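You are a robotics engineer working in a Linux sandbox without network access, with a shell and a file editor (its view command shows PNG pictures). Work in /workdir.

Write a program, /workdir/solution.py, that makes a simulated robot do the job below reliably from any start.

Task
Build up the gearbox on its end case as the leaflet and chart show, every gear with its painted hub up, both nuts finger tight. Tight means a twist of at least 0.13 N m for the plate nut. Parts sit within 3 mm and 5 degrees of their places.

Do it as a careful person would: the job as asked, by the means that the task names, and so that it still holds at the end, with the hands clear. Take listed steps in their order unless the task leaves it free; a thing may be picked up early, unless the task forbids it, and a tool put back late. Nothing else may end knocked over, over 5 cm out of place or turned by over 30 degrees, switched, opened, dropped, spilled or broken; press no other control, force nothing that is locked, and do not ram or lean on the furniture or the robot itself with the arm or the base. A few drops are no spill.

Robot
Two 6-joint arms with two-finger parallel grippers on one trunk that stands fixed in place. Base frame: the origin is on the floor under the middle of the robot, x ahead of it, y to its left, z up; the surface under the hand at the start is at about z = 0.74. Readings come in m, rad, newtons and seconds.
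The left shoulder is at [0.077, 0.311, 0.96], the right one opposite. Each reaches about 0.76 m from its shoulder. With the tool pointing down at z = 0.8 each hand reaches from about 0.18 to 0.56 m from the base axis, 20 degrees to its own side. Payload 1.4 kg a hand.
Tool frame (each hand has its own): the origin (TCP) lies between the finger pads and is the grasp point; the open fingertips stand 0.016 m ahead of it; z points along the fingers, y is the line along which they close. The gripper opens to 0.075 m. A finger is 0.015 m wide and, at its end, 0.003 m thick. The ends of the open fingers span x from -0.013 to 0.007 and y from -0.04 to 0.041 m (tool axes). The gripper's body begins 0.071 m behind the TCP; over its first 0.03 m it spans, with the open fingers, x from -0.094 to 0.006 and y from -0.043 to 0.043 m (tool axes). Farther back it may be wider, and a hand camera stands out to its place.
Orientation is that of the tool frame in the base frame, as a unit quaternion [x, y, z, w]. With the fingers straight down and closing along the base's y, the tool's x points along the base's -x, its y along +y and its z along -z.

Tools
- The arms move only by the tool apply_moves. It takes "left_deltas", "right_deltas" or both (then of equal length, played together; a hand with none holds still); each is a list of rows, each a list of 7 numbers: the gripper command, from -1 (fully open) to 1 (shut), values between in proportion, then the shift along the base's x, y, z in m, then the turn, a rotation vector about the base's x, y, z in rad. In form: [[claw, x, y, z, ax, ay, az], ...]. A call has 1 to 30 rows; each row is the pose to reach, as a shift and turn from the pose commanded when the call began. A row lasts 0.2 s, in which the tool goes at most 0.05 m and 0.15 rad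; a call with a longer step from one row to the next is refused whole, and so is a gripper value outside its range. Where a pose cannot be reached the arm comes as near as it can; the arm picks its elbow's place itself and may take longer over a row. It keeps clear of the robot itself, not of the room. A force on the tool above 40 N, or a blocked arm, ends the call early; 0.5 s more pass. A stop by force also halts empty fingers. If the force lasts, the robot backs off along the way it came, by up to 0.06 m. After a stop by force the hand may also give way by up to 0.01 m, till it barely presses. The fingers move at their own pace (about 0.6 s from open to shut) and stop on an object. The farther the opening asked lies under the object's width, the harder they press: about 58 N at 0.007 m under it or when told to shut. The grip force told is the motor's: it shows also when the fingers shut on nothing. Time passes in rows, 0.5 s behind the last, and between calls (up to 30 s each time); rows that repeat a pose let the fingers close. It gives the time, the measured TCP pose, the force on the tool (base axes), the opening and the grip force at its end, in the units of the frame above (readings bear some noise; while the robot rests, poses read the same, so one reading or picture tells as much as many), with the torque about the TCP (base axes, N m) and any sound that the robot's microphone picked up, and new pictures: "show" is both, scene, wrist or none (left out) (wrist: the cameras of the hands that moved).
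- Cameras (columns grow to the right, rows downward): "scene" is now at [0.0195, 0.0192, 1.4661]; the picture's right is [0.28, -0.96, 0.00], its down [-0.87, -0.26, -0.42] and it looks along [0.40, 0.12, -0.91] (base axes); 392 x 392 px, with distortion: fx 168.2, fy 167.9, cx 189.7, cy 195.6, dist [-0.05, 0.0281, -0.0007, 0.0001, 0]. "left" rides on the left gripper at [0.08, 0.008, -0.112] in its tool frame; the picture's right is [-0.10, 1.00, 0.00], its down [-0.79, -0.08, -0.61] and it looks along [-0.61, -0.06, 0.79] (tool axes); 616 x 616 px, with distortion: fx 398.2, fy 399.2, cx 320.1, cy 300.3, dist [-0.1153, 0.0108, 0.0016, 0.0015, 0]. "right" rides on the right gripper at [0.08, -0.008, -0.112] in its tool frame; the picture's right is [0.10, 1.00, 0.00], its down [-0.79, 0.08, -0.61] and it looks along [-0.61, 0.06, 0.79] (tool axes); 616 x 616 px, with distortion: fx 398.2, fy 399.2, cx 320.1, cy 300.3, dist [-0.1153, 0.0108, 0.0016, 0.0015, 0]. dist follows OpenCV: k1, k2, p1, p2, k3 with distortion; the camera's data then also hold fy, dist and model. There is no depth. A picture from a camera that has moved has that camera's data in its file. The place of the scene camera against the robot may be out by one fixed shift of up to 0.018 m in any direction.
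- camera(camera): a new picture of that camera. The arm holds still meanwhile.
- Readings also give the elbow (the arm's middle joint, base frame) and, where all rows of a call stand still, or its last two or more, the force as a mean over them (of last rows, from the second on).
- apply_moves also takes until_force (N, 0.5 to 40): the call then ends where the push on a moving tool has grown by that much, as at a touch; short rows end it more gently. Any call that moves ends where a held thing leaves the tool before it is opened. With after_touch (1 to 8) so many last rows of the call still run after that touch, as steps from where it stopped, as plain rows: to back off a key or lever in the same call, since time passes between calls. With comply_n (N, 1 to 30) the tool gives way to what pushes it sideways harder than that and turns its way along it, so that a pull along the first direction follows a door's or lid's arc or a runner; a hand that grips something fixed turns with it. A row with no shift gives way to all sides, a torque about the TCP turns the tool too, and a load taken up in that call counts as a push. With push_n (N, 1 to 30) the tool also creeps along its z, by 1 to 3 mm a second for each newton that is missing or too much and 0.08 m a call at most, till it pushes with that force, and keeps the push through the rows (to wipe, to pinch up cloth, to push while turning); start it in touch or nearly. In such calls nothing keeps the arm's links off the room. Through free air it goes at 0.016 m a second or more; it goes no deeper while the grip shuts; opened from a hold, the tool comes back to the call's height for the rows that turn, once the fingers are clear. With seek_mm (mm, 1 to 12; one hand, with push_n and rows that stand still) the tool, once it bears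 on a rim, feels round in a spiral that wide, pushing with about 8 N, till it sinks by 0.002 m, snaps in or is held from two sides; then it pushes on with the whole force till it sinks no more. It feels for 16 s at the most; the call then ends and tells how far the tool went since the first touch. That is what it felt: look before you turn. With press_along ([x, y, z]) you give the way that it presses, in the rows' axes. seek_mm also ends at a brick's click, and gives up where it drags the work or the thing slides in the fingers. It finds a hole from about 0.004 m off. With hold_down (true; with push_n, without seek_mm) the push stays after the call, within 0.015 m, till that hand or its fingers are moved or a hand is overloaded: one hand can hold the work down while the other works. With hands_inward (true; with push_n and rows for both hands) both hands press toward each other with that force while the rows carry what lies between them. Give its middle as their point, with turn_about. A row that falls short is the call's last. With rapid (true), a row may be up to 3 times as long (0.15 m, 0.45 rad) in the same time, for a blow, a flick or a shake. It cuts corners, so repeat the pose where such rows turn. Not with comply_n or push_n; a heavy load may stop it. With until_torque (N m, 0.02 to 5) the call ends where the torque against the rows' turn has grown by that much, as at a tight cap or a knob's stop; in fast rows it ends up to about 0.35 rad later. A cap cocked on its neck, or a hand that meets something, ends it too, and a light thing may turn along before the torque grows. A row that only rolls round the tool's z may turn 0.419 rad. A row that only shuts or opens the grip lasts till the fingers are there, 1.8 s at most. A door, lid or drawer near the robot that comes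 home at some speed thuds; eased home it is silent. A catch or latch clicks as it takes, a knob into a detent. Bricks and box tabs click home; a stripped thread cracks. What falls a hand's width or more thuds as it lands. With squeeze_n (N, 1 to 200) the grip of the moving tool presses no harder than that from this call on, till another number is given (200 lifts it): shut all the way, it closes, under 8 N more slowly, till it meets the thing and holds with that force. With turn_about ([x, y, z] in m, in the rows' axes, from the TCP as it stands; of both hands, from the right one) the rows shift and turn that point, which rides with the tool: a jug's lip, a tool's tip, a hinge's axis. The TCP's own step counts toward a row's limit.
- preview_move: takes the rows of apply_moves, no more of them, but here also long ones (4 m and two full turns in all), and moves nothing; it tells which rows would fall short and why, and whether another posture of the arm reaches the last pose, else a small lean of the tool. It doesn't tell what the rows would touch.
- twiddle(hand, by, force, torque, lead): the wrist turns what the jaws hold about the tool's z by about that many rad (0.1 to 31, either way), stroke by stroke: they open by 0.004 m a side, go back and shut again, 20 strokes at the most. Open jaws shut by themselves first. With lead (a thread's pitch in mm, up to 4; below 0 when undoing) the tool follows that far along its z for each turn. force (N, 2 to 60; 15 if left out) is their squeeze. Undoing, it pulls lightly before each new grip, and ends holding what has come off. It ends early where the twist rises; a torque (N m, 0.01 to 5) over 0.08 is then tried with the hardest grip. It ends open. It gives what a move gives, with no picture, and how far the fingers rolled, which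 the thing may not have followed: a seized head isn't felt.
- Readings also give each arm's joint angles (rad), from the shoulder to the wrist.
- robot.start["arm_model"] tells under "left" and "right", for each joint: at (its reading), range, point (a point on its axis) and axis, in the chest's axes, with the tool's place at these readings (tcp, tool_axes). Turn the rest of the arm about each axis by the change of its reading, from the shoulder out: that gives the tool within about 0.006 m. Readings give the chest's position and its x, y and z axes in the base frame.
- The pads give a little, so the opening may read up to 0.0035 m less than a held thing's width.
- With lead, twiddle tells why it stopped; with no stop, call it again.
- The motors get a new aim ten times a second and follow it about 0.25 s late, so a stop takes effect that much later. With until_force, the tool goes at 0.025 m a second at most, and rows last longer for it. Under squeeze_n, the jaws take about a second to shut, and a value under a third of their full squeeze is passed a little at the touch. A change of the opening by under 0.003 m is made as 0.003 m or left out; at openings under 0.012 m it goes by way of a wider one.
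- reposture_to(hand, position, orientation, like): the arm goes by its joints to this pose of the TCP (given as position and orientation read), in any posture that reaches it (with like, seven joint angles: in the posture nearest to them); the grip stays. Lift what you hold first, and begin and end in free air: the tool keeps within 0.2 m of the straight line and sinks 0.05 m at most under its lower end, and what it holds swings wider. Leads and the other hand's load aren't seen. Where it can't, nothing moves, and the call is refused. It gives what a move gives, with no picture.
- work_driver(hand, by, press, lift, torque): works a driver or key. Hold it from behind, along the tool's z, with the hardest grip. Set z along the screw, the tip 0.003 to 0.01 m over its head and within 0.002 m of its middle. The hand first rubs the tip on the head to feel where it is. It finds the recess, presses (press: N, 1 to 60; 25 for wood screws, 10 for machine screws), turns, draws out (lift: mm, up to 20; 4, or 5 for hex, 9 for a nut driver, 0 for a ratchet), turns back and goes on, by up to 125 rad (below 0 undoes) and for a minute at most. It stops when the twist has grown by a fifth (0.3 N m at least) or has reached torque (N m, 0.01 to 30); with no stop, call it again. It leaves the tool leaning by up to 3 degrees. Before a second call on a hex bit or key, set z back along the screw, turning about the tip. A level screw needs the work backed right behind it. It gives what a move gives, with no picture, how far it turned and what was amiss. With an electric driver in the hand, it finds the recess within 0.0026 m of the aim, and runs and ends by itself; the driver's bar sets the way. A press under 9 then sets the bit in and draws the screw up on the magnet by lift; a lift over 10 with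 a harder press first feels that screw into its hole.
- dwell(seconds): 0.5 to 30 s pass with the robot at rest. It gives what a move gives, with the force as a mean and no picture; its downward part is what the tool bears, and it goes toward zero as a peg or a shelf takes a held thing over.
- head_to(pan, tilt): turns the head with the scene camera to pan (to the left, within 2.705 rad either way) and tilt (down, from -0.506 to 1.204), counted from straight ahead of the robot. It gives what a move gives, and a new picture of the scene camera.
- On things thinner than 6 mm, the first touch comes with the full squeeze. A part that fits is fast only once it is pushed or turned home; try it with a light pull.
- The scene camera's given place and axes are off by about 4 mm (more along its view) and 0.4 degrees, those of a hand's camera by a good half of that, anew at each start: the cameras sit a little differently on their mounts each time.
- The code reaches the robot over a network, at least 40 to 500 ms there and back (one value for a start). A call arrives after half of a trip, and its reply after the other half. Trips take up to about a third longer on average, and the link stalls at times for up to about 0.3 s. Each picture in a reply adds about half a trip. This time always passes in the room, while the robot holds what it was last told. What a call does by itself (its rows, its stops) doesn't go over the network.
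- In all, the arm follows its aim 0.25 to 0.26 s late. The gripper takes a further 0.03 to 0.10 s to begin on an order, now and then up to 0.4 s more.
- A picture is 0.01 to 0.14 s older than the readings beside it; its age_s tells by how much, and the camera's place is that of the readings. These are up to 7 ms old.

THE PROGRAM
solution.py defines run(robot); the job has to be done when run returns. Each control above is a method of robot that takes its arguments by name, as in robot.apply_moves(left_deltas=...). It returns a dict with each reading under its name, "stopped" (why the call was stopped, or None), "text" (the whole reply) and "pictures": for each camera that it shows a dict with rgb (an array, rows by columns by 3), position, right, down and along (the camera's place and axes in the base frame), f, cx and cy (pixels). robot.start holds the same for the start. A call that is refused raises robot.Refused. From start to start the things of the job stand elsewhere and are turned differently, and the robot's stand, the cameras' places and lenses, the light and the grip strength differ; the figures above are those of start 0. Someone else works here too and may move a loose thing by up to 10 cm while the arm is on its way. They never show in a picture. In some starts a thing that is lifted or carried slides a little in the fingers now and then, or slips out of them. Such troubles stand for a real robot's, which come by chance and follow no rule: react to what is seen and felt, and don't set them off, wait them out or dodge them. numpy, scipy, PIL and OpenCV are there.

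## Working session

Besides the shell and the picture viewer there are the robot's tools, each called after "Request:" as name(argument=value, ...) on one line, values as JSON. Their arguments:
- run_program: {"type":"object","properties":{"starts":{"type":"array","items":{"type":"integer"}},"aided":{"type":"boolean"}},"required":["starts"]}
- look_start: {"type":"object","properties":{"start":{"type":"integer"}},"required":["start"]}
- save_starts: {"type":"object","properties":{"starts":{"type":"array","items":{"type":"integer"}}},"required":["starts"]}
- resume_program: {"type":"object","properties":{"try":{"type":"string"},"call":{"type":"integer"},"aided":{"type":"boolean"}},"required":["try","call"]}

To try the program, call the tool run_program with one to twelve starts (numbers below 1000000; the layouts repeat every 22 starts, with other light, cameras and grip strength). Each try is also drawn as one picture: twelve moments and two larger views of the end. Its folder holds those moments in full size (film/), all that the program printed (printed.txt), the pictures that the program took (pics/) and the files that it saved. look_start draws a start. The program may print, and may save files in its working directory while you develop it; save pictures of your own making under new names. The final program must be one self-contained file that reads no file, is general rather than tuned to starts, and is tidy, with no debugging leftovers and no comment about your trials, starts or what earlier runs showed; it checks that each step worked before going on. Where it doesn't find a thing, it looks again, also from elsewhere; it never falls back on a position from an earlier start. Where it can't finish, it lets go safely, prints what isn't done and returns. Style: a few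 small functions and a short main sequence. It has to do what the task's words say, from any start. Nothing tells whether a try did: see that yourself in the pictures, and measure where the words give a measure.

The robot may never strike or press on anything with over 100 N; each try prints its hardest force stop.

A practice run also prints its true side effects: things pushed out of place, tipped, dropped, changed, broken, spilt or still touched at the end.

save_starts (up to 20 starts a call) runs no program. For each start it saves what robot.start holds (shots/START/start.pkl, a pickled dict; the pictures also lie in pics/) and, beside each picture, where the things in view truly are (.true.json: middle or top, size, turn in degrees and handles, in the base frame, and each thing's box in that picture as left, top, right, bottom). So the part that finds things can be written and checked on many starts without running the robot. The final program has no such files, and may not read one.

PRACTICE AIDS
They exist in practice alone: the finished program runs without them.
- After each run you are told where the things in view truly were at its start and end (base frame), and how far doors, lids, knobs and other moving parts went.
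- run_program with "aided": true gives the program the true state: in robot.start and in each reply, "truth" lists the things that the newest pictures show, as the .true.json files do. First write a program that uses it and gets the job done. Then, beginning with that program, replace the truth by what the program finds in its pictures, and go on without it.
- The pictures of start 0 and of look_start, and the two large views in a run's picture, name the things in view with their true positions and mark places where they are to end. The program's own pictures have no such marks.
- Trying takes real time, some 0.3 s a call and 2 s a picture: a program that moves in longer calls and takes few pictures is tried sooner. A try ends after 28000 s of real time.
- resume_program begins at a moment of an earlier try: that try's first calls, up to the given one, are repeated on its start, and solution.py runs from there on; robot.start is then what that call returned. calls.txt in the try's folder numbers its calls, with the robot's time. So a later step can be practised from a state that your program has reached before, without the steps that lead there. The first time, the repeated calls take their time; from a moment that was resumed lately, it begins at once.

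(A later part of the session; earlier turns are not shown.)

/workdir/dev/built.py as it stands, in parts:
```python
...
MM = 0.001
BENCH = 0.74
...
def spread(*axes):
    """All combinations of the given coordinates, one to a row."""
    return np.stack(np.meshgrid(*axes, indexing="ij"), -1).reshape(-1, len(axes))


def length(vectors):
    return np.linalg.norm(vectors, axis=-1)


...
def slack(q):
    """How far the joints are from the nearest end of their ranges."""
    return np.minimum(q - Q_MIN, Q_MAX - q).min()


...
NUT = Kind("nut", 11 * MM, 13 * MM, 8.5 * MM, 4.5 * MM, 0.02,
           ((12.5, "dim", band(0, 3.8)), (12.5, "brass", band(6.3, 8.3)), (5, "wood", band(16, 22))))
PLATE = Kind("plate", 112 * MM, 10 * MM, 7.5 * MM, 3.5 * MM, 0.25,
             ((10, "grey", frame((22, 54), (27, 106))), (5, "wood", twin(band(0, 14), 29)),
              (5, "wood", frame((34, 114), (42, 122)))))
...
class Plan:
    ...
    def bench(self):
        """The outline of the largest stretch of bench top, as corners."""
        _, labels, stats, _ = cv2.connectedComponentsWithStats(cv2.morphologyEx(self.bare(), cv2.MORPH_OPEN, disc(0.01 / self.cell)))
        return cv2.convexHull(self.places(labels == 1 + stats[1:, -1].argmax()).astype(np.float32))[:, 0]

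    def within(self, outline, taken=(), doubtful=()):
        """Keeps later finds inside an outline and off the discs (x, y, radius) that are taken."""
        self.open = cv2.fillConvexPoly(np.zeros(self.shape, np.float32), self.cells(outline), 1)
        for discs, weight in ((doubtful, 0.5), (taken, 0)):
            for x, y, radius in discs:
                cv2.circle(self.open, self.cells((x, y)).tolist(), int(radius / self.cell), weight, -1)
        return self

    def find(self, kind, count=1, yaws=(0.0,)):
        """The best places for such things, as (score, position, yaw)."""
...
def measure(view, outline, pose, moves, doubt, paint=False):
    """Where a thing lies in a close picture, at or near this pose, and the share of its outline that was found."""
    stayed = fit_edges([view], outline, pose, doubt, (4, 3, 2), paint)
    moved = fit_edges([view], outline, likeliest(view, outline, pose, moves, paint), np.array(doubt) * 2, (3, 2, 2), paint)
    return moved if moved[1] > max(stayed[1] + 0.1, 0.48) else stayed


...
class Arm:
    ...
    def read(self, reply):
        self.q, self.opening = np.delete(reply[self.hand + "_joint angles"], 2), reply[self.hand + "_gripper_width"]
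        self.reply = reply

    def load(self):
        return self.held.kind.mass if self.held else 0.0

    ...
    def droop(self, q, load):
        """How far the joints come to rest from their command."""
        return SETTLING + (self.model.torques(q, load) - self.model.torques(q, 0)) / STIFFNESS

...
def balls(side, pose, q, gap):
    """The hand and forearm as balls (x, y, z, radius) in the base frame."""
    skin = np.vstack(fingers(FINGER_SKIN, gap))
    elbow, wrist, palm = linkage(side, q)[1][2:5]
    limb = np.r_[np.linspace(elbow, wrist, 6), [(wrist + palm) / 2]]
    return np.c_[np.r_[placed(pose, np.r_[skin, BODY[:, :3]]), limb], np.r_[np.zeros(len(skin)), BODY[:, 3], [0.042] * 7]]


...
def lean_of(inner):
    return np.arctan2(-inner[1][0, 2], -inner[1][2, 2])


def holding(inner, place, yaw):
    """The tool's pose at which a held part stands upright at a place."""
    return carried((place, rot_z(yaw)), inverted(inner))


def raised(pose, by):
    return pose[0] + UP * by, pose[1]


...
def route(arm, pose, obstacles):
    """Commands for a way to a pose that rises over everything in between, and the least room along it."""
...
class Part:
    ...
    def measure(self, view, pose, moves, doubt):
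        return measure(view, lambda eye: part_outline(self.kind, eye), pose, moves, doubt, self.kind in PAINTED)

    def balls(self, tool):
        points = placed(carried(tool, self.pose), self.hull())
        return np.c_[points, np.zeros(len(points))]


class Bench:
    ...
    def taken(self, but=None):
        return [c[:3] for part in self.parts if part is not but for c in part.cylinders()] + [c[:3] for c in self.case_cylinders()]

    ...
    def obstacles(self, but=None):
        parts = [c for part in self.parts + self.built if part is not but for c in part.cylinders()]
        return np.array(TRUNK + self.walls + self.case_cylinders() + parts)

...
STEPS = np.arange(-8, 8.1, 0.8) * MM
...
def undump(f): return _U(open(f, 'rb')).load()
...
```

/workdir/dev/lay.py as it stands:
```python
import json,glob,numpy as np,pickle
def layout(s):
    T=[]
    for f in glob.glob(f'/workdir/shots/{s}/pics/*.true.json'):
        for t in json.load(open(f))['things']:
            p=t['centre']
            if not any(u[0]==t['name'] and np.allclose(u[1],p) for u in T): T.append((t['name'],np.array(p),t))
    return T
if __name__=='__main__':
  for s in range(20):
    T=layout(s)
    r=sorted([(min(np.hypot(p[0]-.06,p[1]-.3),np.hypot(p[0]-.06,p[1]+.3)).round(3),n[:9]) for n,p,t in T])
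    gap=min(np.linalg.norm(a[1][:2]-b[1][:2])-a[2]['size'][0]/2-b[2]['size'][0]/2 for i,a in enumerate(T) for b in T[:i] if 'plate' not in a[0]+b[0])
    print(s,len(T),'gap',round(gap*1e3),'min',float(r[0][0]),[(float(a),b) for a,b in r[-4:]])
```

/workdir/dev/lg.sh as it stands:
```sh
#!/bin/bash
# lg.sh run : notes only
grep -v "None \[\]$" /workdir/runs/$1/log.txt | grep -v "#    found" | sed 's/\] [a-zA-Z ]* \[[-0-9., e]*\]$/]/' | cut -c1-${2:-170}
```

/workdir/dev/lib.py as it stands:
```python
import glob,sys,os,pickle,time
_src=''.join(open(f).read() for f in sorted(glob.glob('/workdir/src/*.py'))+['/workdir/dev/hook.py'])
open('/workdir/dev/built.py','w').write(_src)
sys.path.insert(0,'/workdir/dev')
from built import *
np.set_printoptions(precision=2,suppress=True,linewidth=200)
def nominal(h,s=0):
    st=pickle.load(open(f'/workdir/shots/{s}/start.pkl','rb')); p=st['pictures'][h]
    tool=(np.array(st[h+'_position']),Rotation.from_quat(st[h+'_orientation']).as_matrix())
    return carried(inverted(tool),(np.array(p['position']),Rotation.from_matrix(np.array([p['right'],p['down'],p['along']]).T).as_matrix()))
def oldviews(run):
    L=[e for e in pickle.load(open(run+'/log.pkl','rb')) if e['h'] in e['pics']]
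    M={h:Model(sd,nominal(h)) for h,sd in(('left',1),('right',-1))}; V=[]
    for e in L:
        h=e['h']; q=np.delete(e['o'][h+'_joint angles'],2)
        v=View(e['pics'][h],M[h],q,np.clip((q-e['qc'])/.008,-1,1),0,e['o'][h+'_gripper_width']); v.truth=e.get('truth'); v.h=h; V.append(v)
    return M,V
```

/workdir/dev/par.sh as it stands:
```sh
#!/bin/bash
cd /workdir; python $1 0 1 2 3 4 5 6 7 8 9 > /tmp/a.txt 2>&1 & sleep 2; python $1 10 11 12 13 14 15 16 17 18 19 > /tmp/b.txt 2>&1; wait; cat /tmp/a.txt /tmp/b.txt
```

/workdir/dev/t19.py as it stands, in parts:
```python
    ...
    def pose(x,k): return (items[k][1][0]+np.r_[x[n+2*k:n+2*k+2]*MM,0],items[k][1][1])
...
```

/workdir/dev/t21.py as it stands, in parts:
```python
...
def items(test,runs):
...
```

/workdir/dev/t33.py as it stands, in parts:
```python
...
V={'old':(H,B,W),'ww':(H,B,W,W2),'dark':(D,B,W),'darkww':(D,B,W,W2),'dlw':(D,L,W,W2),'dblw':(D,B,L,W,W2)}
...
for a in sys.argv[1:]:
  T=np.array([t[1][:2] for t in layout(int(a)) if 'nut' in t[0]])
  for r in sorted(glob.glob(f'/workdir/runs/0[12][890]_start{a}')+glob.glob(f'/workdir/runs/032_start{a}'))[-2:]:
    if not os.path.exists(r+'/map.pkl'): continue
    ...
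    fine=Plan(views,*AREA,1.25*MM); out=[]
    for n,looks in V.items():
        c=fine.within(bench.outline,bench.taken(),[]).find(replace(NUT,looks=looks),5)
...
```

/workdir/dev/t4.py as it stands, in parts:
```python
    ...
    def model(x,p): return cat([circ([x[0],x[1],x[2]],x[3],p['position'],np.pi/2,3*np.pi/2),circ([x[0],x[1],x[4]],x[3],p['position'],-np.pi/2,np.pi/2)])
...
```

```bash
cd /workdir && python - <<'EOF'
s=open('/workdir/dev/t33.py').read()
s=s.replace("  T=np.array([t[1][:2] for t in layout(int(a)) if 'nut' in t[0]])\n","")
a=s.index("    for n,looks in V.items()")
s=s[:a]+'''    res={n:fine.within(bench.outline,bench.taken(),[]).find(replace(NUT,looks=looks),4) for n,looks in V.items()}
    T=np.array([p for _,p,_ in res['dblw'][:2]])
    for n,c in res.items():
        t=[sc for sc,p,_ in c if length(T-p).min()<.01]; fl=[sc for sc,p,_ in c if not length(T-p).min()<.01]
        out.append('%s %.2f/%.2f'%(n,(t+[0,0])[1],fl[0]))
    print(r[-11:],' '.join(out),flush=True)
'''
open('/workdir/dev/t33.py','w').write(s)
EOF
time dev/par.sh dev/t33.py
```

```text
/010_start0 old 0.56/0.48 ww 0.50/0.31 dark 0.54/0.32 darkww 0.49/0.20 dlw 0.84/0.29 dblw 0.48/0.14
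/019_start1 old 0.46/0.42 ww 0.41/0.26 dark 0.41/0.26 darkww 0.36/0.16 dlw 0.69/0.38 dblw 0.35/0.11
/019_start2 old 0.58/0.63 ww 0.52/0.61 dark 0.56/0.35 darkww 0.51/0.34 dlw 0.85/0.37 dblw 0.49/0.21
/019_start3 old 0.60/0.43 ww 0.55/0.24 dark 0.60/0.28 darkww 0.55/0.17 dlw 0.88/0.36 dblw 0.53/0.12
/032_start3 old 0.58/0.41 ww 0.53/0.27 dark 0.58/0.28 darkww 0.53/0.17 dlw 0.86/0.37 dblw 0.52/0.12
/019_start4 old 0.52/0.43 ww 0.46/0.29 dark 0.52/0.32 darkww 0.44/0.24 dlw 0.76/0.42 dblw 0.43/0.15
/019_start5 old 0.66/0.41 ww 0.64/0.22 dark 0.67/0.27 darkww 0.65/0.16 dlw 0.88/0.39 dblw 0.64/0.12
/019_start6 old 0.63/0.51 ww 0.57/0.29 dark 0.64/0.33 darkww 0.57/0.19 dlw 0.84/0.28 dblw 0.56/0.13
/019_start7 old 0.00/0.41 ww 0.00/0.24 dark 0.29/0.29 darkww 0.19/0.18 dlw 0.27/0.35 dblw 0.13/0.13
/032_start7 old 0.56/0.39 ww 0.51/0.24 dark 0.57/0.30 darkww 0.52/0.19 dlw 0.88/0.26 dblw 0.50/0.14
/010_start8 old 0.45/0.38 ww 0.37/0.25 dark 0.43/0.24 darkww 0.35/0.14 dlw 0.68/0.41 dblw 0.34/0.11
/019_start9 old 0.56/0.38 ww 0.48/0.24 dark 0.55/0.26 darkww 0.48/0.17 dlw 0.78/0.43 dblw 0.48/0.12
/032_start9 old 0.56/0.40 ww 0.48/0.25 dark 0.56/0.26 darkww 0.48/0.17 dlw 0.79/0.43 dblw 0.48/0.12
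019_start10 old 0.64/0.47 ww 0.63/0.29 dark 0.64/0.34 darkww 0.63/0.20 dlw 0.88/0.37 dblw 0.62/0.14
020_start11 old 0.60/0.36 ww 0.55/0.29 dark 0.58/0.24 darkww 0.53/0.16 dlw 0.88/0.32 dblw 0.50/0.10
020_start12 old 0.00/0.35 ww 0.20/0.20 dark 0.00/0.27 darkww 0.16/0.16 dlw 0.00/0.28 dblw 0.11/0.10
020_start13 old 0.50/0.41 ww 0.45/0.26 dark 0.50/0.29 darkww 0.45/0.19 dlw 0.85/0.34 dblw 0.44/0.16
032_start13 old 0.49/0.40 ww 0.44/0.27 dark 0.48/0.28 darkww 0.44/0.19 dlw 0.86/0.34 dblw 0.43/0.17
032_start14 old 0.47/0.49 ww 0.46/0.29 dark 0.49/0.29 darkww 0.48/0.17 dlw 0.93/0.28 dblw 0.46/0.11
020_start15 old 0.57/0.46 ww 0.54/0.27 dark 0.57/0.29 darkww 0.54/0.22 dlw 0.94/0.36 dblw 0.53/0.13
032_start15 old 0.57/0.49 ww 0.54/0.27 dark 0.57/0.30 darkww 0.54/0.22 dlw 0.93/0.36 dblw 0.53/0.14
020_start16 old 0.51/0.50 ww 0.48/0.31 dark 0.51/0.31 darkww 0.48/0.24 dlw 0.91/0.36 dblw 0.48/0.18
032_start16 old 0.50/0.50 ww 0.48/0.31 dark 0.50/0.30 darkww 0.48/0.22 dlw 0.91/0.35 dblw 0.47/0.17
020_start17 old 0.70/0.40 ww 0.67/0.25 dark 0.70/0.33 darkww 0.67/0.20 dlw 0.84/0.64 dblw 0.67/0.15
020_start18 old 0.00/0.50 ww 0.00/0.28 dark 0.00/0.29 darkww 0.00/0.18 dlw 0.00/0.33 dblw 0.12/0.12
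032_start18 old 0.37/0.41 ww 0.34/0.28 dark 0.37/0.29 darkww 0.34/0.18 dlw 0.91/0.32 dblw 0.34/0.14
020_start19 old 0.49/0.42 ww 0.46/0.25 dark 0.49/0.32 darkww 0.46/0.18 dlw 0.90/0.31 dblw 0.43/0.13
real	0m41.716s
user	1m15.310s
sys	0m1.242s
```

```bash
cd /workdir && cat > dev/t34.py <<'EOF'
import sys; sys.path.insert(0,'/workdir/dev')
from lib import *
import built
def detail(B,O):
    beside, above = cdist(B[:, :2], O[:, :2]) - O[:, 2], B[:, 2:3] - BENCH - O[:, 3]
    room = np.hypot(np.maximum(beside, 0), np.maximum(above, 0)) + np.minimum(np.maximum(beside, above), 0)-B[:,3:4]
    i,j=np.unravel_index(room.argmin(),room.shape); fl=np.where(B[:,3]>0,B[:,2]-BENCH-B[:,3],1)
    return (round(room[i,j]*1e3,1),len(B)-i,(O[j]*1e3).round()) if room[i,j]<fl.min() else (round(fl.min()*1e3,1),len(B)-fl.argmin(),'bench')
arms,bench=undump('/workdir/runs/032_start13/k039_state.pkl'); arm=arms[0]
low=holding(arm.held.pose,np.array([.45,.4,.74]),np.radians(14.38)); O=bench.obstacles()
print(np.degrees(lean_of(arm.held.pose)), arm.tool()[0], arm.adrift)
room,aims=route(arm,raised(low,.025),O); print(room)
for q in aims:
    tool=arm.model.tool(q+arm.droop(q,arm.load())); body=np.vstack([balls(1,tool,q,arm.opening),arm.held.balls(tool)])
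    print((tool[0]*1e3).round(),detail(body,O),round(slack(q),2))
EOF
python dev/t34.py; cat runs/032_start*/log.txt | grep "#    held" | awk '{print $3}' | sort -n | awk '{a[NR]=$1} END{for(i=1;i<=NR;i+=int(NR/20))printf a[i]" "; print NR}'; for r in 7 16 18; do dev/lg.sh 032_start$r | grep -B3 "> nut" | head -3; done; cat runs/032_start*/log.txt | grep "#    see" | awk '{print $3}' | sort -n | awk '{a[NR]=$1} END{for(i=1;i<=30;i++)printf a[i]" "; print NR}'
```

```text
55.011896556378915 [0.67 0.63 0.76] False
-0.0005527042815001576
[653. 619. 729.] (np.float64(-10.6), np.int64(58), 'bench') 0.15
[662. 627. 762.] (np.float64(15.0), np.int64(58), 'bench') 0.15
[669. 634. 795.] (np.float64(25.0), np.int64(27), array([758., 605.,  20.,  50.])) 0.14
[669. 634. 830.] (np.float64(29.5), np.int64(43), array([758., 605.,  20.,  50.])) 0.1
[660. 629. 840.] (np.float64(40.5), np.int64(43), array([758., 605.,  20.,  50.])) 0.03
[653. 625. 863.] (np.float64(46.9), np.int64(26), array([766., 605.,  20., 120.])) 0.03
[646. 622. 895.] (np.float64(52.8), np.int64(42), array([766., 605.,  20., 120.])) 0.03
[639. 618. 926.] (np.float64(69.4), np.int64(42), array([766., 605.,  20., 120.])) 0.03
[630. 613. 954.] (np.float64(78.2), np.int64(26), array([778., 605.,  20., 270.])) 0.03
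[621. 608. 981.] (np.float64(87.5), np.int64(26), array([778., 605.,  20., 270.])) 0.03
[ 614.  582. 1005.] (np.float64(94.4), np.int64(26), array([778., 575.,  20., 270.])) 0.22
[ 601.  554. 1026.] (np.float64(104.0), np.int64(26), array([775., 545.,  20., 270.])) 0.41
[ 583.  526. 1042.] (np.float64(122.6), np.int64(42), array([775., 530.,  20., 270.])) 0.61
[ 560.  498. 1053.] (np.float64(145.7), np.int64(41), array([775., 515.,  20., 270.])) 0.8
[ 533.  470. 1059.] (np.float64(164.5), np.int64(55), array([ 60., 300.,  90., 270.])) 1.0
[ 503.  444. 1058.] (np.float64(171.0), np.int64(55), array([ 60., 300.,  90., 270.])) 1.1
[ 471.  419. 1052.] (np.float64(153.8), np.int64(45), array([506., 288.,   5., 163.])) 1.15
[ 437.  397. 1039.] (np.float64(136.7), np.int64(44), array([506., 288.,   5., 163.])) 1.02
[ 437.  397. 1039.] (np.float64(136.7), np.int64(44), array([506., 288.,   5., 163.])) 1.02
[ 437.  397. 1008.] (np.float64(112.6), np.int64(44), array([506., 288.,   5., 163.])) 0.91
[437. 397. 976.] (np.float64(93.0), np.int64(44), array([506., 288.,   5., 163.])) 0.8
[437. 397. 945.] (np.float64(81.2), np.int64(44), array([506., 288.,   5., 163.])) 0.71
[437. 397. 914.] (np.float64(73.5), np.int64(44), array([506., 288.,  11., 143.])) 0.63
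[437. 397. 882.] (np.float64(73.2), np.int64(28), array([506., 288.,  11., 143.])) 0.56
[437. 397. 851.] (np.float64(73.2), np.int64(28), array([506., 288.,  11., 143.])) 0.51
[437. 397. 820.] (np.float64(52.0), np.int64(36), array([398., 489.,  36.,  10.])) 0.47
[437. 397. 789.] (np.float64(29.3), np.int64(36), array([398., 489.,  36.,  10.])) 0.46
0.12 0.48 0.57 0.62 0.67 0.69 0.72 0.75 0.76 0.79 0.80 0.81 0.82 0.85 0.86 0.89 0.90 0.92 0.93 0.94 0.96 0.97 1.00 199
#    on [ -1.3  -2.  -12.7   6.2  28.6  -0.3] [-4.9, 1.6, -3.8]
#    low [-2.   0.4 -0.5  3.  11.4  2. ] [4.3, -2.3, 0.7]
#    seat 0.59 [-0.5 -1.2 -0.2 -0.   0.  -0. ]
#    on [ 0.6 -0.2 -8.1  3.9 25.3  0.1] [-3.3, 1.3, -2.7]
#    low [-0.2  0.7  0.7  1.2 -2.2  1.5] [4.3, -1.0, 0.6]
#    seat 0.73 [ 0.5  1.8  0.9 -0.  -0.   0. ]
#    on [ -1.3  -0.6 -11.5   3.8  24.7   2. ] [-3.6, 2.2, -3.6]
#    low [-2.9  0.7 -4.3  0.5 16.2  4.9] [6.5, -1.1, -0.5]
#    seat 0.60 [-1.2  1.7  0.   0.   0.   0. ]
0.00 0.05 0.06 0.08 0.10 0.11 0.12 0.13 0.19 0.37 0.58 0.59 0.61 0.62 0.63 0.64 0.69 0.69 0.71 0.74 0.77 0.79 0.79 0.80 0.80 0.81 0.81 0.81 0.81 0.83 152
```

```bash
cd /workdir && grep -H "left the tool" runs/*/log.txt | cut -c1-150; grep -B8 -A2 "left the tool" runs/016_start8/log.txt | cut -c1-140 | head -24; for r in runs/032_start* runs/020_start*; do echo $r $(grep "#    held" $r/log.txt | tr -d '[]' | awk '{d=sqrt($4*$4+$6*$6); if (d>2.5 || $8>40 || $8<-40) printf "(%s %s,%s p%s) ", $3,$4,$6,$8}'); done
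```

```text
runs/011_start8/log.txt:33 125.8 apply_moves {'left_deltas': 23, 'show': 'none'} stopped in row 7 (left hand): the held thing left the tool; the comma
runs/016_start8/log.txt:8 69.4 apply_moves {'left_deltas': 22, 'show': 'none'} stopped in row 6 (left hand): the held thing left the tool; the command
runs/016_start8/log.txt:107 338.2 apply_moves {'left_deltas': 19, 'show': 'none'} stopped in row 6 (left hand): the held thing left the tool; the comm
runs/032_start14/log.txt:283 748.1 apply_moves {'left_deltas': 17, 'show': 'none'} stopped in row 9 (left hand): the held thing left the tool; the com
runs/032_start7/log.txt:544 1634.9 apply_moves {'right_deltas': 29, 'show': 'none', 'until_torque': 0.3} stopped in row 29 (right hand): the held thin
runs/032_start7/log.txt:558 1676.8 apply_moves {'right_deltas': 29, 'show': 'none', 'until_torque': 0.3} stopped in row 28 (right hand): the held thin
runs/032_start7/log.txt:565 1697.9 apply_moves {'right_deltas': 29, 'show': 'none', 'until_torque': 0.3} stopped in row 27 (right hand): the held thin
runs/032_start7/log.txt:572 1718.9 apply_moves {'right_deltas': 29, 'show': 'none', 'until_torque': 0.3} stopped in row 27 (right hand): the held thin
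runs/032_start7/log.txt:593 1780.7 apply_moves {'right_deltas': 29, 'show': 'none', 'until_torque': 0.3} stopped in row 26 (right hand): the held thin
runs/032_start7/log.txt:600 1800.9 apply_moves {'right_deltas': 29, 'show': 'none', 'until_torque': 0.3} stopped in row 25 (right hand): the held thin
runs/032_start7/log.txt:607 1821.7 apply_moves {'right_deltas': 29, 'show': 'none', 'until_torque': 0.3} stopped in row 26 (right hand): the held thin
runs/032_start7/log.txt:614 1843.3 apply_moves {'right_deltas': 29, 'show': 'none', 'until_torque': 0.3} stopped in row 29 (right hand): the held thin
#    poise [-0.2  2.5 12.4] None [-0.003, -0.0014, 0.0011, 0.0046, 0.003, 0.0, 0.0, 4.4892, 2.9712, 1.6191, 0.0456, -0.0148]
4 61.2 apply_moves {'left_deltas': 11, 'show': 'none'} None []
#    poise [-2.3  1.3 10.2] None [-0.003, -0.0017, 0.0121, -0.0014, -0.0, -0.001, 0.0, 4.4573, 2.9394, 1.6101, 0.0486, -0.0153]
5 64.0 apply_moves {'left_deltas': 11, 'show': 'none'} None []
#    poise [-0.8  0.6 11.6] None [-0.001, -0.0016, 0.0081, -0.0024, 0.001, 0.0, 0.0, 4.4745, 2.9566, 1.619, 0.0475, -0.0153]
6 65.9 apply_moves {'left_deltas': 7, 'show': 'none'} None []
7 67.3 apply_moves {'left_deltas': 3, 'show': 'none'} None []
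#    down [  1.1   1.5   0.8   6.5 -13.8   2.8] width 28.7 [-1.9, -0.7, 3.6]
8 69.4 apply_moves {'left_deltas': 22, 'show': 'none'} stopped in row 6 (left hand): the held thing left the tool; the commanded pose is now
# the yellow gear slipped out
9 70.9 apply_moves {'left_deltas': 3, 'show': 'none'} None []
--
#    loc 114 [-0.4  1.3  0.3  0.2 -0.6  4.4]
#    see 0.76 [-0.1 -0.6 -0.1]
103 329.9 apply_moves {'left_deltas': 5, 'show': 'none'} None []
104 332.7 apply_moves {'left_deltas': 11, 'show': 'none'} None []
#    poise [ 0.3  0.8 12.6] None [-0.0021, -0.0032, -0.0004, 0.0079, 0.0005, 0.0007, 0.0, 3.1437, 2.3741, 0.9323, 0.0687, -0.0202]
105 334.6 apply_moves {'left_deltas': 7, 'show': 'none'} None []
106 336.0 apply_moves {'left_deltas': 3, 'show': 'none'} None []
#    down [ 1.7  0.5  1.   2.3 -3.6  2.3] width 29.0 [-2.4, 1.4, 6.4]
107 338.2 apply_moves {'left_deltas': 19, 'show': 'none'} stopped in row 6 (left hand): the held thing left the tool; the commanded pose is 
# the orange gear slipped out
108 339.7 apply_moves {'left_deltas': 3, 'show': 'none'} None []
runs/032_start13
runs/032_start14 (0.71 4.,-1.4 p13.) (0.94 0.2,1.7 p72.) (0.94 2.6,-0.8 p0.8) (1.00 4.1,-0.2 p2.1) (1.00 4.8,-0.4 p3.4) (0.89 3.,0.9 p-19.8) (0.90 2.6,-0.3 p2.6) (0.92 3.,-0.5 p1.5) (0.90 3.6,0.4 p7.7)
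runs/032_start15 (0.95 2.8,0.2 p-3.9) (0.71 -0.5,5.1 p-44.9)
runs/032_start16 (0.96 -3.7,2.1 p-25.4) (0.91 0.1,0.3 p-86.5) (0.59 0.2,-0.1 p-49.4) (0.75 -8.2,8.6 p-50.6) (0.57 -2.6,-1.2 p6.4) (0.65 -1.5,3. p87.4)
runs/032_start18 (0.59 2.5,1.4 p49.8) (1.00 5.,4. p-55.1) (0.55 0.2,4.5 p-25.5) (0.92 4.,1.5 p-24.1) (0.85 0.3,5.2 p-36.5) (0.93 3.1,-0.5 p9.5) (0.80 -0.1,5. p-35.4) (0.88 2.4,2. p-22.8) (0.97 2.8,0.3 p4.1) (0.69 1.9,-1.9 p-54.3) (0.86 3.1,-0.1 p-6.9) (0.62 0.3,0.5 p-200.8) (0.91 3.4,-0.4 p11.) (0.69 0.9,2.7 p1.8)
runs/032_start3 (0.95 -0.2,-1. p-74.4) (0.87 -1.1,4.6 p-32.3) (0.97 0.2,1. p-164.2) (0.76 0.1,4.7 p-32.8) (0.67 -8.,3.5 p203.3) (0.74 -5.7,0.5 p351.2)
runs/032_start7 (0.76 -2.7,4.4 p-36.7) (0.78 -3.,3.4 p24.)
runs/032_start9 (0.61 5.4,-2.1 p165.2) (1.00 4.4,0.9 p1.6) (0.93 0.5,0.6 p-73.9) (0.86 2.8,-0.1 p-0.3) (0.78 -0.1,5.8 p-44.2) (0.72 0.1,2.9 p-136.) (0.78 0.2,4.7 p-48.) (0.96 2.,0.5 p-115.7) (0.80 2.9,0.6 p2.9) (0.86 1.3,3. p-235.3) (0.91 3.8,0.4 p14.1) (0.70 1.1,1.7 p-105.8) (0.94 7.8,9.6 p329.3) (0.66 0.4,3. p7.9) (0.56 7.7,0.4 p420.5)
runs/020_start11 (0.84 2.8,0.7 p-9.6) (0.97 3.2,0.1 p5.9) (0.72 1.,5.1 p11.2) (0.59 -2.3,7.8 p-7.) (0.90 2.6,0. p-114.9) (0.71 0.8,0.6 p-142.6)
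runs/020_start12 (0.69 2.3,2.6 p52.5) (0.95 2.6,0.4 p-0.9) (0.98 2.6,-0.1 p1.8)
runs/020_start13
runs/020_start14 (0.82 4.,-1.9 p3.3) (0.97 2.5,1.3 p-7.2) (0.84 3.3,-0.2 p3.7) (0.77 1.5,2.5 p-22.9) (0.97 0.7,0.6 p-82.) (0.81 0.8,0. p-44.7) (0.67 1.2,0.4 p-110.7) (0.76 1.8,1.5 p-78.1) (0.88 3.8,0.2 p9.6)
runs/020_start15 (0.48 5.6,-1. p127.8)
runs/020_start16
runs/020_start17 (0.51 2.4,2.4 p35.8) (0.53 7.7,-0.3 p149.6) (0.81 1.8,1.8 p-7.9) (0.97 2.8,0.5 p4.7)
runs/020_start18 (0.56 2.4,1.6 p48.3) (0.90 3.7,-0.5 p36.2) (0.79 0.1,3.9 p-34.3) (1.00 3.3,-0.2 p2.) (0.97 3.6,-0.3 p11.)
runs/020_start19
```

```bash
cd /workdir && F=""; for r in 9 14 18; do for n in $(grep -B6 "is not where" runs/032_start$r/log.txt | grep -v "^#" | grep "wrist" | cut -d' ' -f1); do f=$(printf "runs/032_start$r/k%03d_see.pkl" $n); [ -f $f ] && F="$F $f"; done; done; echo $F; python dev/ov.py 5 150 1 $F; for r in 9 14; do dev/lg.sh 032_start$r | grep -v "poise\|loc " | head -9 | cut -c1-100; done
```

```text
runs/032_start9/k019_see.pkl runs/032_start9/k041_see.pkl runs/032_start9/k269_see.pkl runs/032_start9/k414_see.pkl runs/032_start14/k019_see.pkl runs/032_start14/k040_see.pkl runs/032_start14/k377_see.pkl runs/032_start18/k350_see.pkl runs/032_start18/k506_see.pkl
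#   > yellow gear left True cost 1.8 [54.  26.5] [482.7 510.9]
#    see 0.13 [-1.1  0.2 -0.1  0.   0.  -0.1]
# Trying again: the yellow gear is not where it was
#   > yellow gear left True cost 1.8 [54.  26.5] [482.8 510.9]
#    see 0.08 [-0.3 -0.2 -0.1  0.   0.  -0. ]
# Trying again: the yellow gear is not where it was
#   > yellow gear left True cost 1.9 [48.  26.5] [482.8 510.9]
#    see 0.92 [ 2.9  1.3  0.8 -0.  -0.  -0. ]
#    landed [ 2.1 -1.4  0.7 -3.2 -3.4 -4.1]
#   > yellow gear left True cost 1.8 [51.  17.1] [506.2 504. ]
#    see 0.11 [ 0.5 -0.8 -0.   0.   0.   0. ]
# Trying again: the yellow gear is not where it was
#   > yellow gear left True cost 1.8 [51. 17.] [506.1 503.8]
#    see 0.19 [ 2.6  0.1  0.1 -0.   0.  -0. ]
# Trying again: the yellow gear is not where it was
#   > yellow gear left True cost 1.9 [48.  24.5] [506.1 503.7]
#    see 0.92 [  3.8   0.3   2.1   0.   -0.  -56.2]
#    landed [ 1.4 -2.5 -0.3 -2.8 -2.  -4.7]
```

View /workdir/pics/m.png

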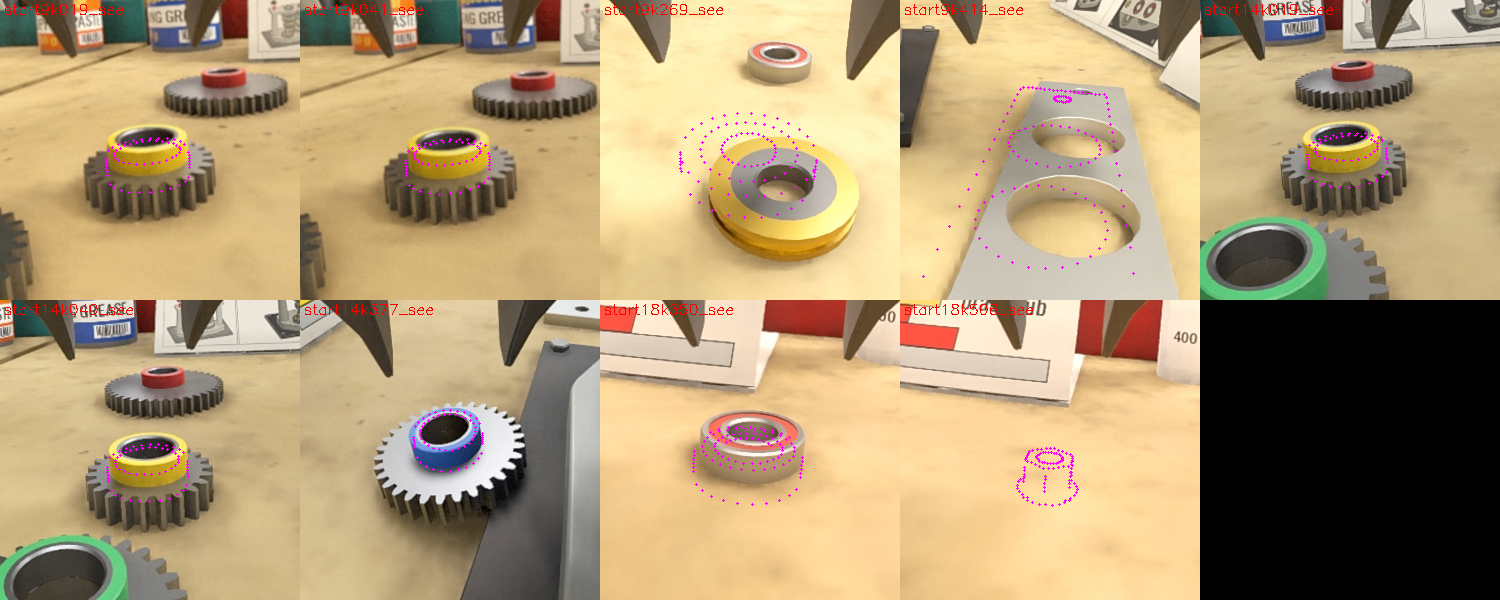

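```bash
cd /workdir && cat > dev/t35.py <<'EOF'
import sys,re; sys.path.insert(0,'/workdir/dev')
from lib import *
np.set_printoptions(precision=1)
WIDE=np.arange(-16,16.1,1)*MM
rows=[]
for f in sorted(glob.glob('/workdir/runs/032_start*/k*_see.pkl')):
    v,part=undump(f); n=int(f[-11:-8]); L=open(os.path.dirname(f)+'/log.txt').read().split('\n')
    i=next(k for k,l in enumerate(L) if l.startswith(f'{n} ')); loc=int(L[i+1].split()[2])
    land=next((l for l in L[i+1:i+14] if 'landed' in l or 'Trying' in l),'')
    lz=float(re.sub(r'[\[\]]',' ',land).split()[4]) if 'landed' in land else np.nan
    turns={NUT: np.radians(np.arange(-30, 30, 6)), PLATE: np.radians(np.arange(-3, 3.1, 1))}.get(part.kind, [0])
    p0,s0=part.measure(v,part.pose,spread(STEPS,STEPS,[0],[0],[0],turns),[2*MM,2*MM,.4*MM,0,0,.05])
    flat=spread(WIDE,WIDE,[0],[0],[0],turns); moves=np.r_[flat,flat@block_diag(v.pose[1],np.eye(3)).T]
    t=time.time(); p1,s1=part.measure(v,part.pose,moves,[3*MM,3*MM,1.5*MM,0,0,.05]); t=time.time()-t
    lean=np.degrees(np.arccos(-v.tool()[1][2,2])); d=(p1[0]-p0[0])*1e3
    rows.append((loc,lean,s0,s1,*d,lz))
    if length(d)>1.6 or s1<.6 or abs(s1-s0)>.15: print(f[-21:-8],part.kind.name[:6],'loc',loc,'lean %.0f  %.2f->%.2f'%(lean,s0,s1),d,'landed',lz,'%.1fs'%t)
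R=np.array(rows); ok=~np.isnan(R[:,7])
for name,m in (('loc>=40',R[:,0]>=40),('loc<40',R[:,0]<40)):
    m=m&ok&(abs(R[:,7])<5); print(name,m.sum(),'old landed',R[m,7].mean().round(2),R[m,7].std().round(2),'new',(R[m,7]-R[m,6]).mean().round(2),(R[m,7]-R[m,6]).std().round(2),'dz',R[m,6].mean().round(2),R[m,6].std().round(2))
EOF
python dev/t35.py
```

```text
_start14/k019 yellow loc 0 lean 51  0.11->0.95 [2.4 3.3 4.1] landed nan 0.1s
_start14/k040 yellow loc 0 lean 51  0.19->0.92 [0.7 0.1 3.8] landed nan 0.1s
_start14/k061 yellow loc 0 lean 48  0.92->1.00 [-1.6 -0.6  0.9] landed -0.3 0.1s
_start14/k377 blue g loc 7 lean 29  0.37->0.51 [-1.7  4.   5.3] landed nan 0.1s
_start15/k019 yellow loc 0 lean 44  0.84->0.98 [-1.9 -1.6  1.3] landed -0.0 0.1s
_start15/k052 yellow loc 31 lean 44  0.05->0.03 [-0.5 -0.5 -0.1] landed nan 0.1s
_start18/k248 sleeve loc 45 lean 47  0.64->1.00 [ 0.1 -0.1  2.3] landed nan 0.0s
_start18/k314 bearin loc 0 lean 40  0.62->0.84 [-2.6 -1.4  2.5] landed 1.3 0.0s
_start18/k350 bearin loc 0 lean 48  0.12->0.74 [ 5.6 -0.5  5.2] landed nan 0.0s
_start18/k356 bearin loc 0 lean 48  0.61->0.72 [-3.3 -0.   2.2] landed 0.0 0.0s
_start18/k506 nut loc 0 lean 51  0.00->0.01 [1.4 0.8 0.9] landed nan 0.3s
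2_start7/k266 bearin loc 129 lean 25  0.59->0.58 [ 0.2 -0.2 -0.4] landed 0.1 0.0s
2_start7/k332 nut loc 37 lean 55  0.58->0.57 [ 0.4 -0.4 -0.3] landed -1.5 0.3s
2_start9/k019 yellow loc 0 lean 54  0.13->0.86 [5.8 1.6 4. ] landed nan 0.1s
2_start9/k041 yellow loc 0 lean 54  0.08->0.87 [5.  1.7 3.3] landed nan 0.1s
2_start9/k269 brass  loc 82 lean 35  0.06->0.92 [-17.9 -14.7  -0.5] landed nan 0.1s
2_start9/k414 plate loc 0 lean 47  0.10->0.76 [ 9.3 -5.   5.6] landed nan 0.6s
loc>=40 108 old landed 0.29 0.98 new 0.38 1.08 dz -0.09 0.27
loc<40 30 old landed 0.15 1.32 new -0.1 1.4 dz 0.25 0.67
```

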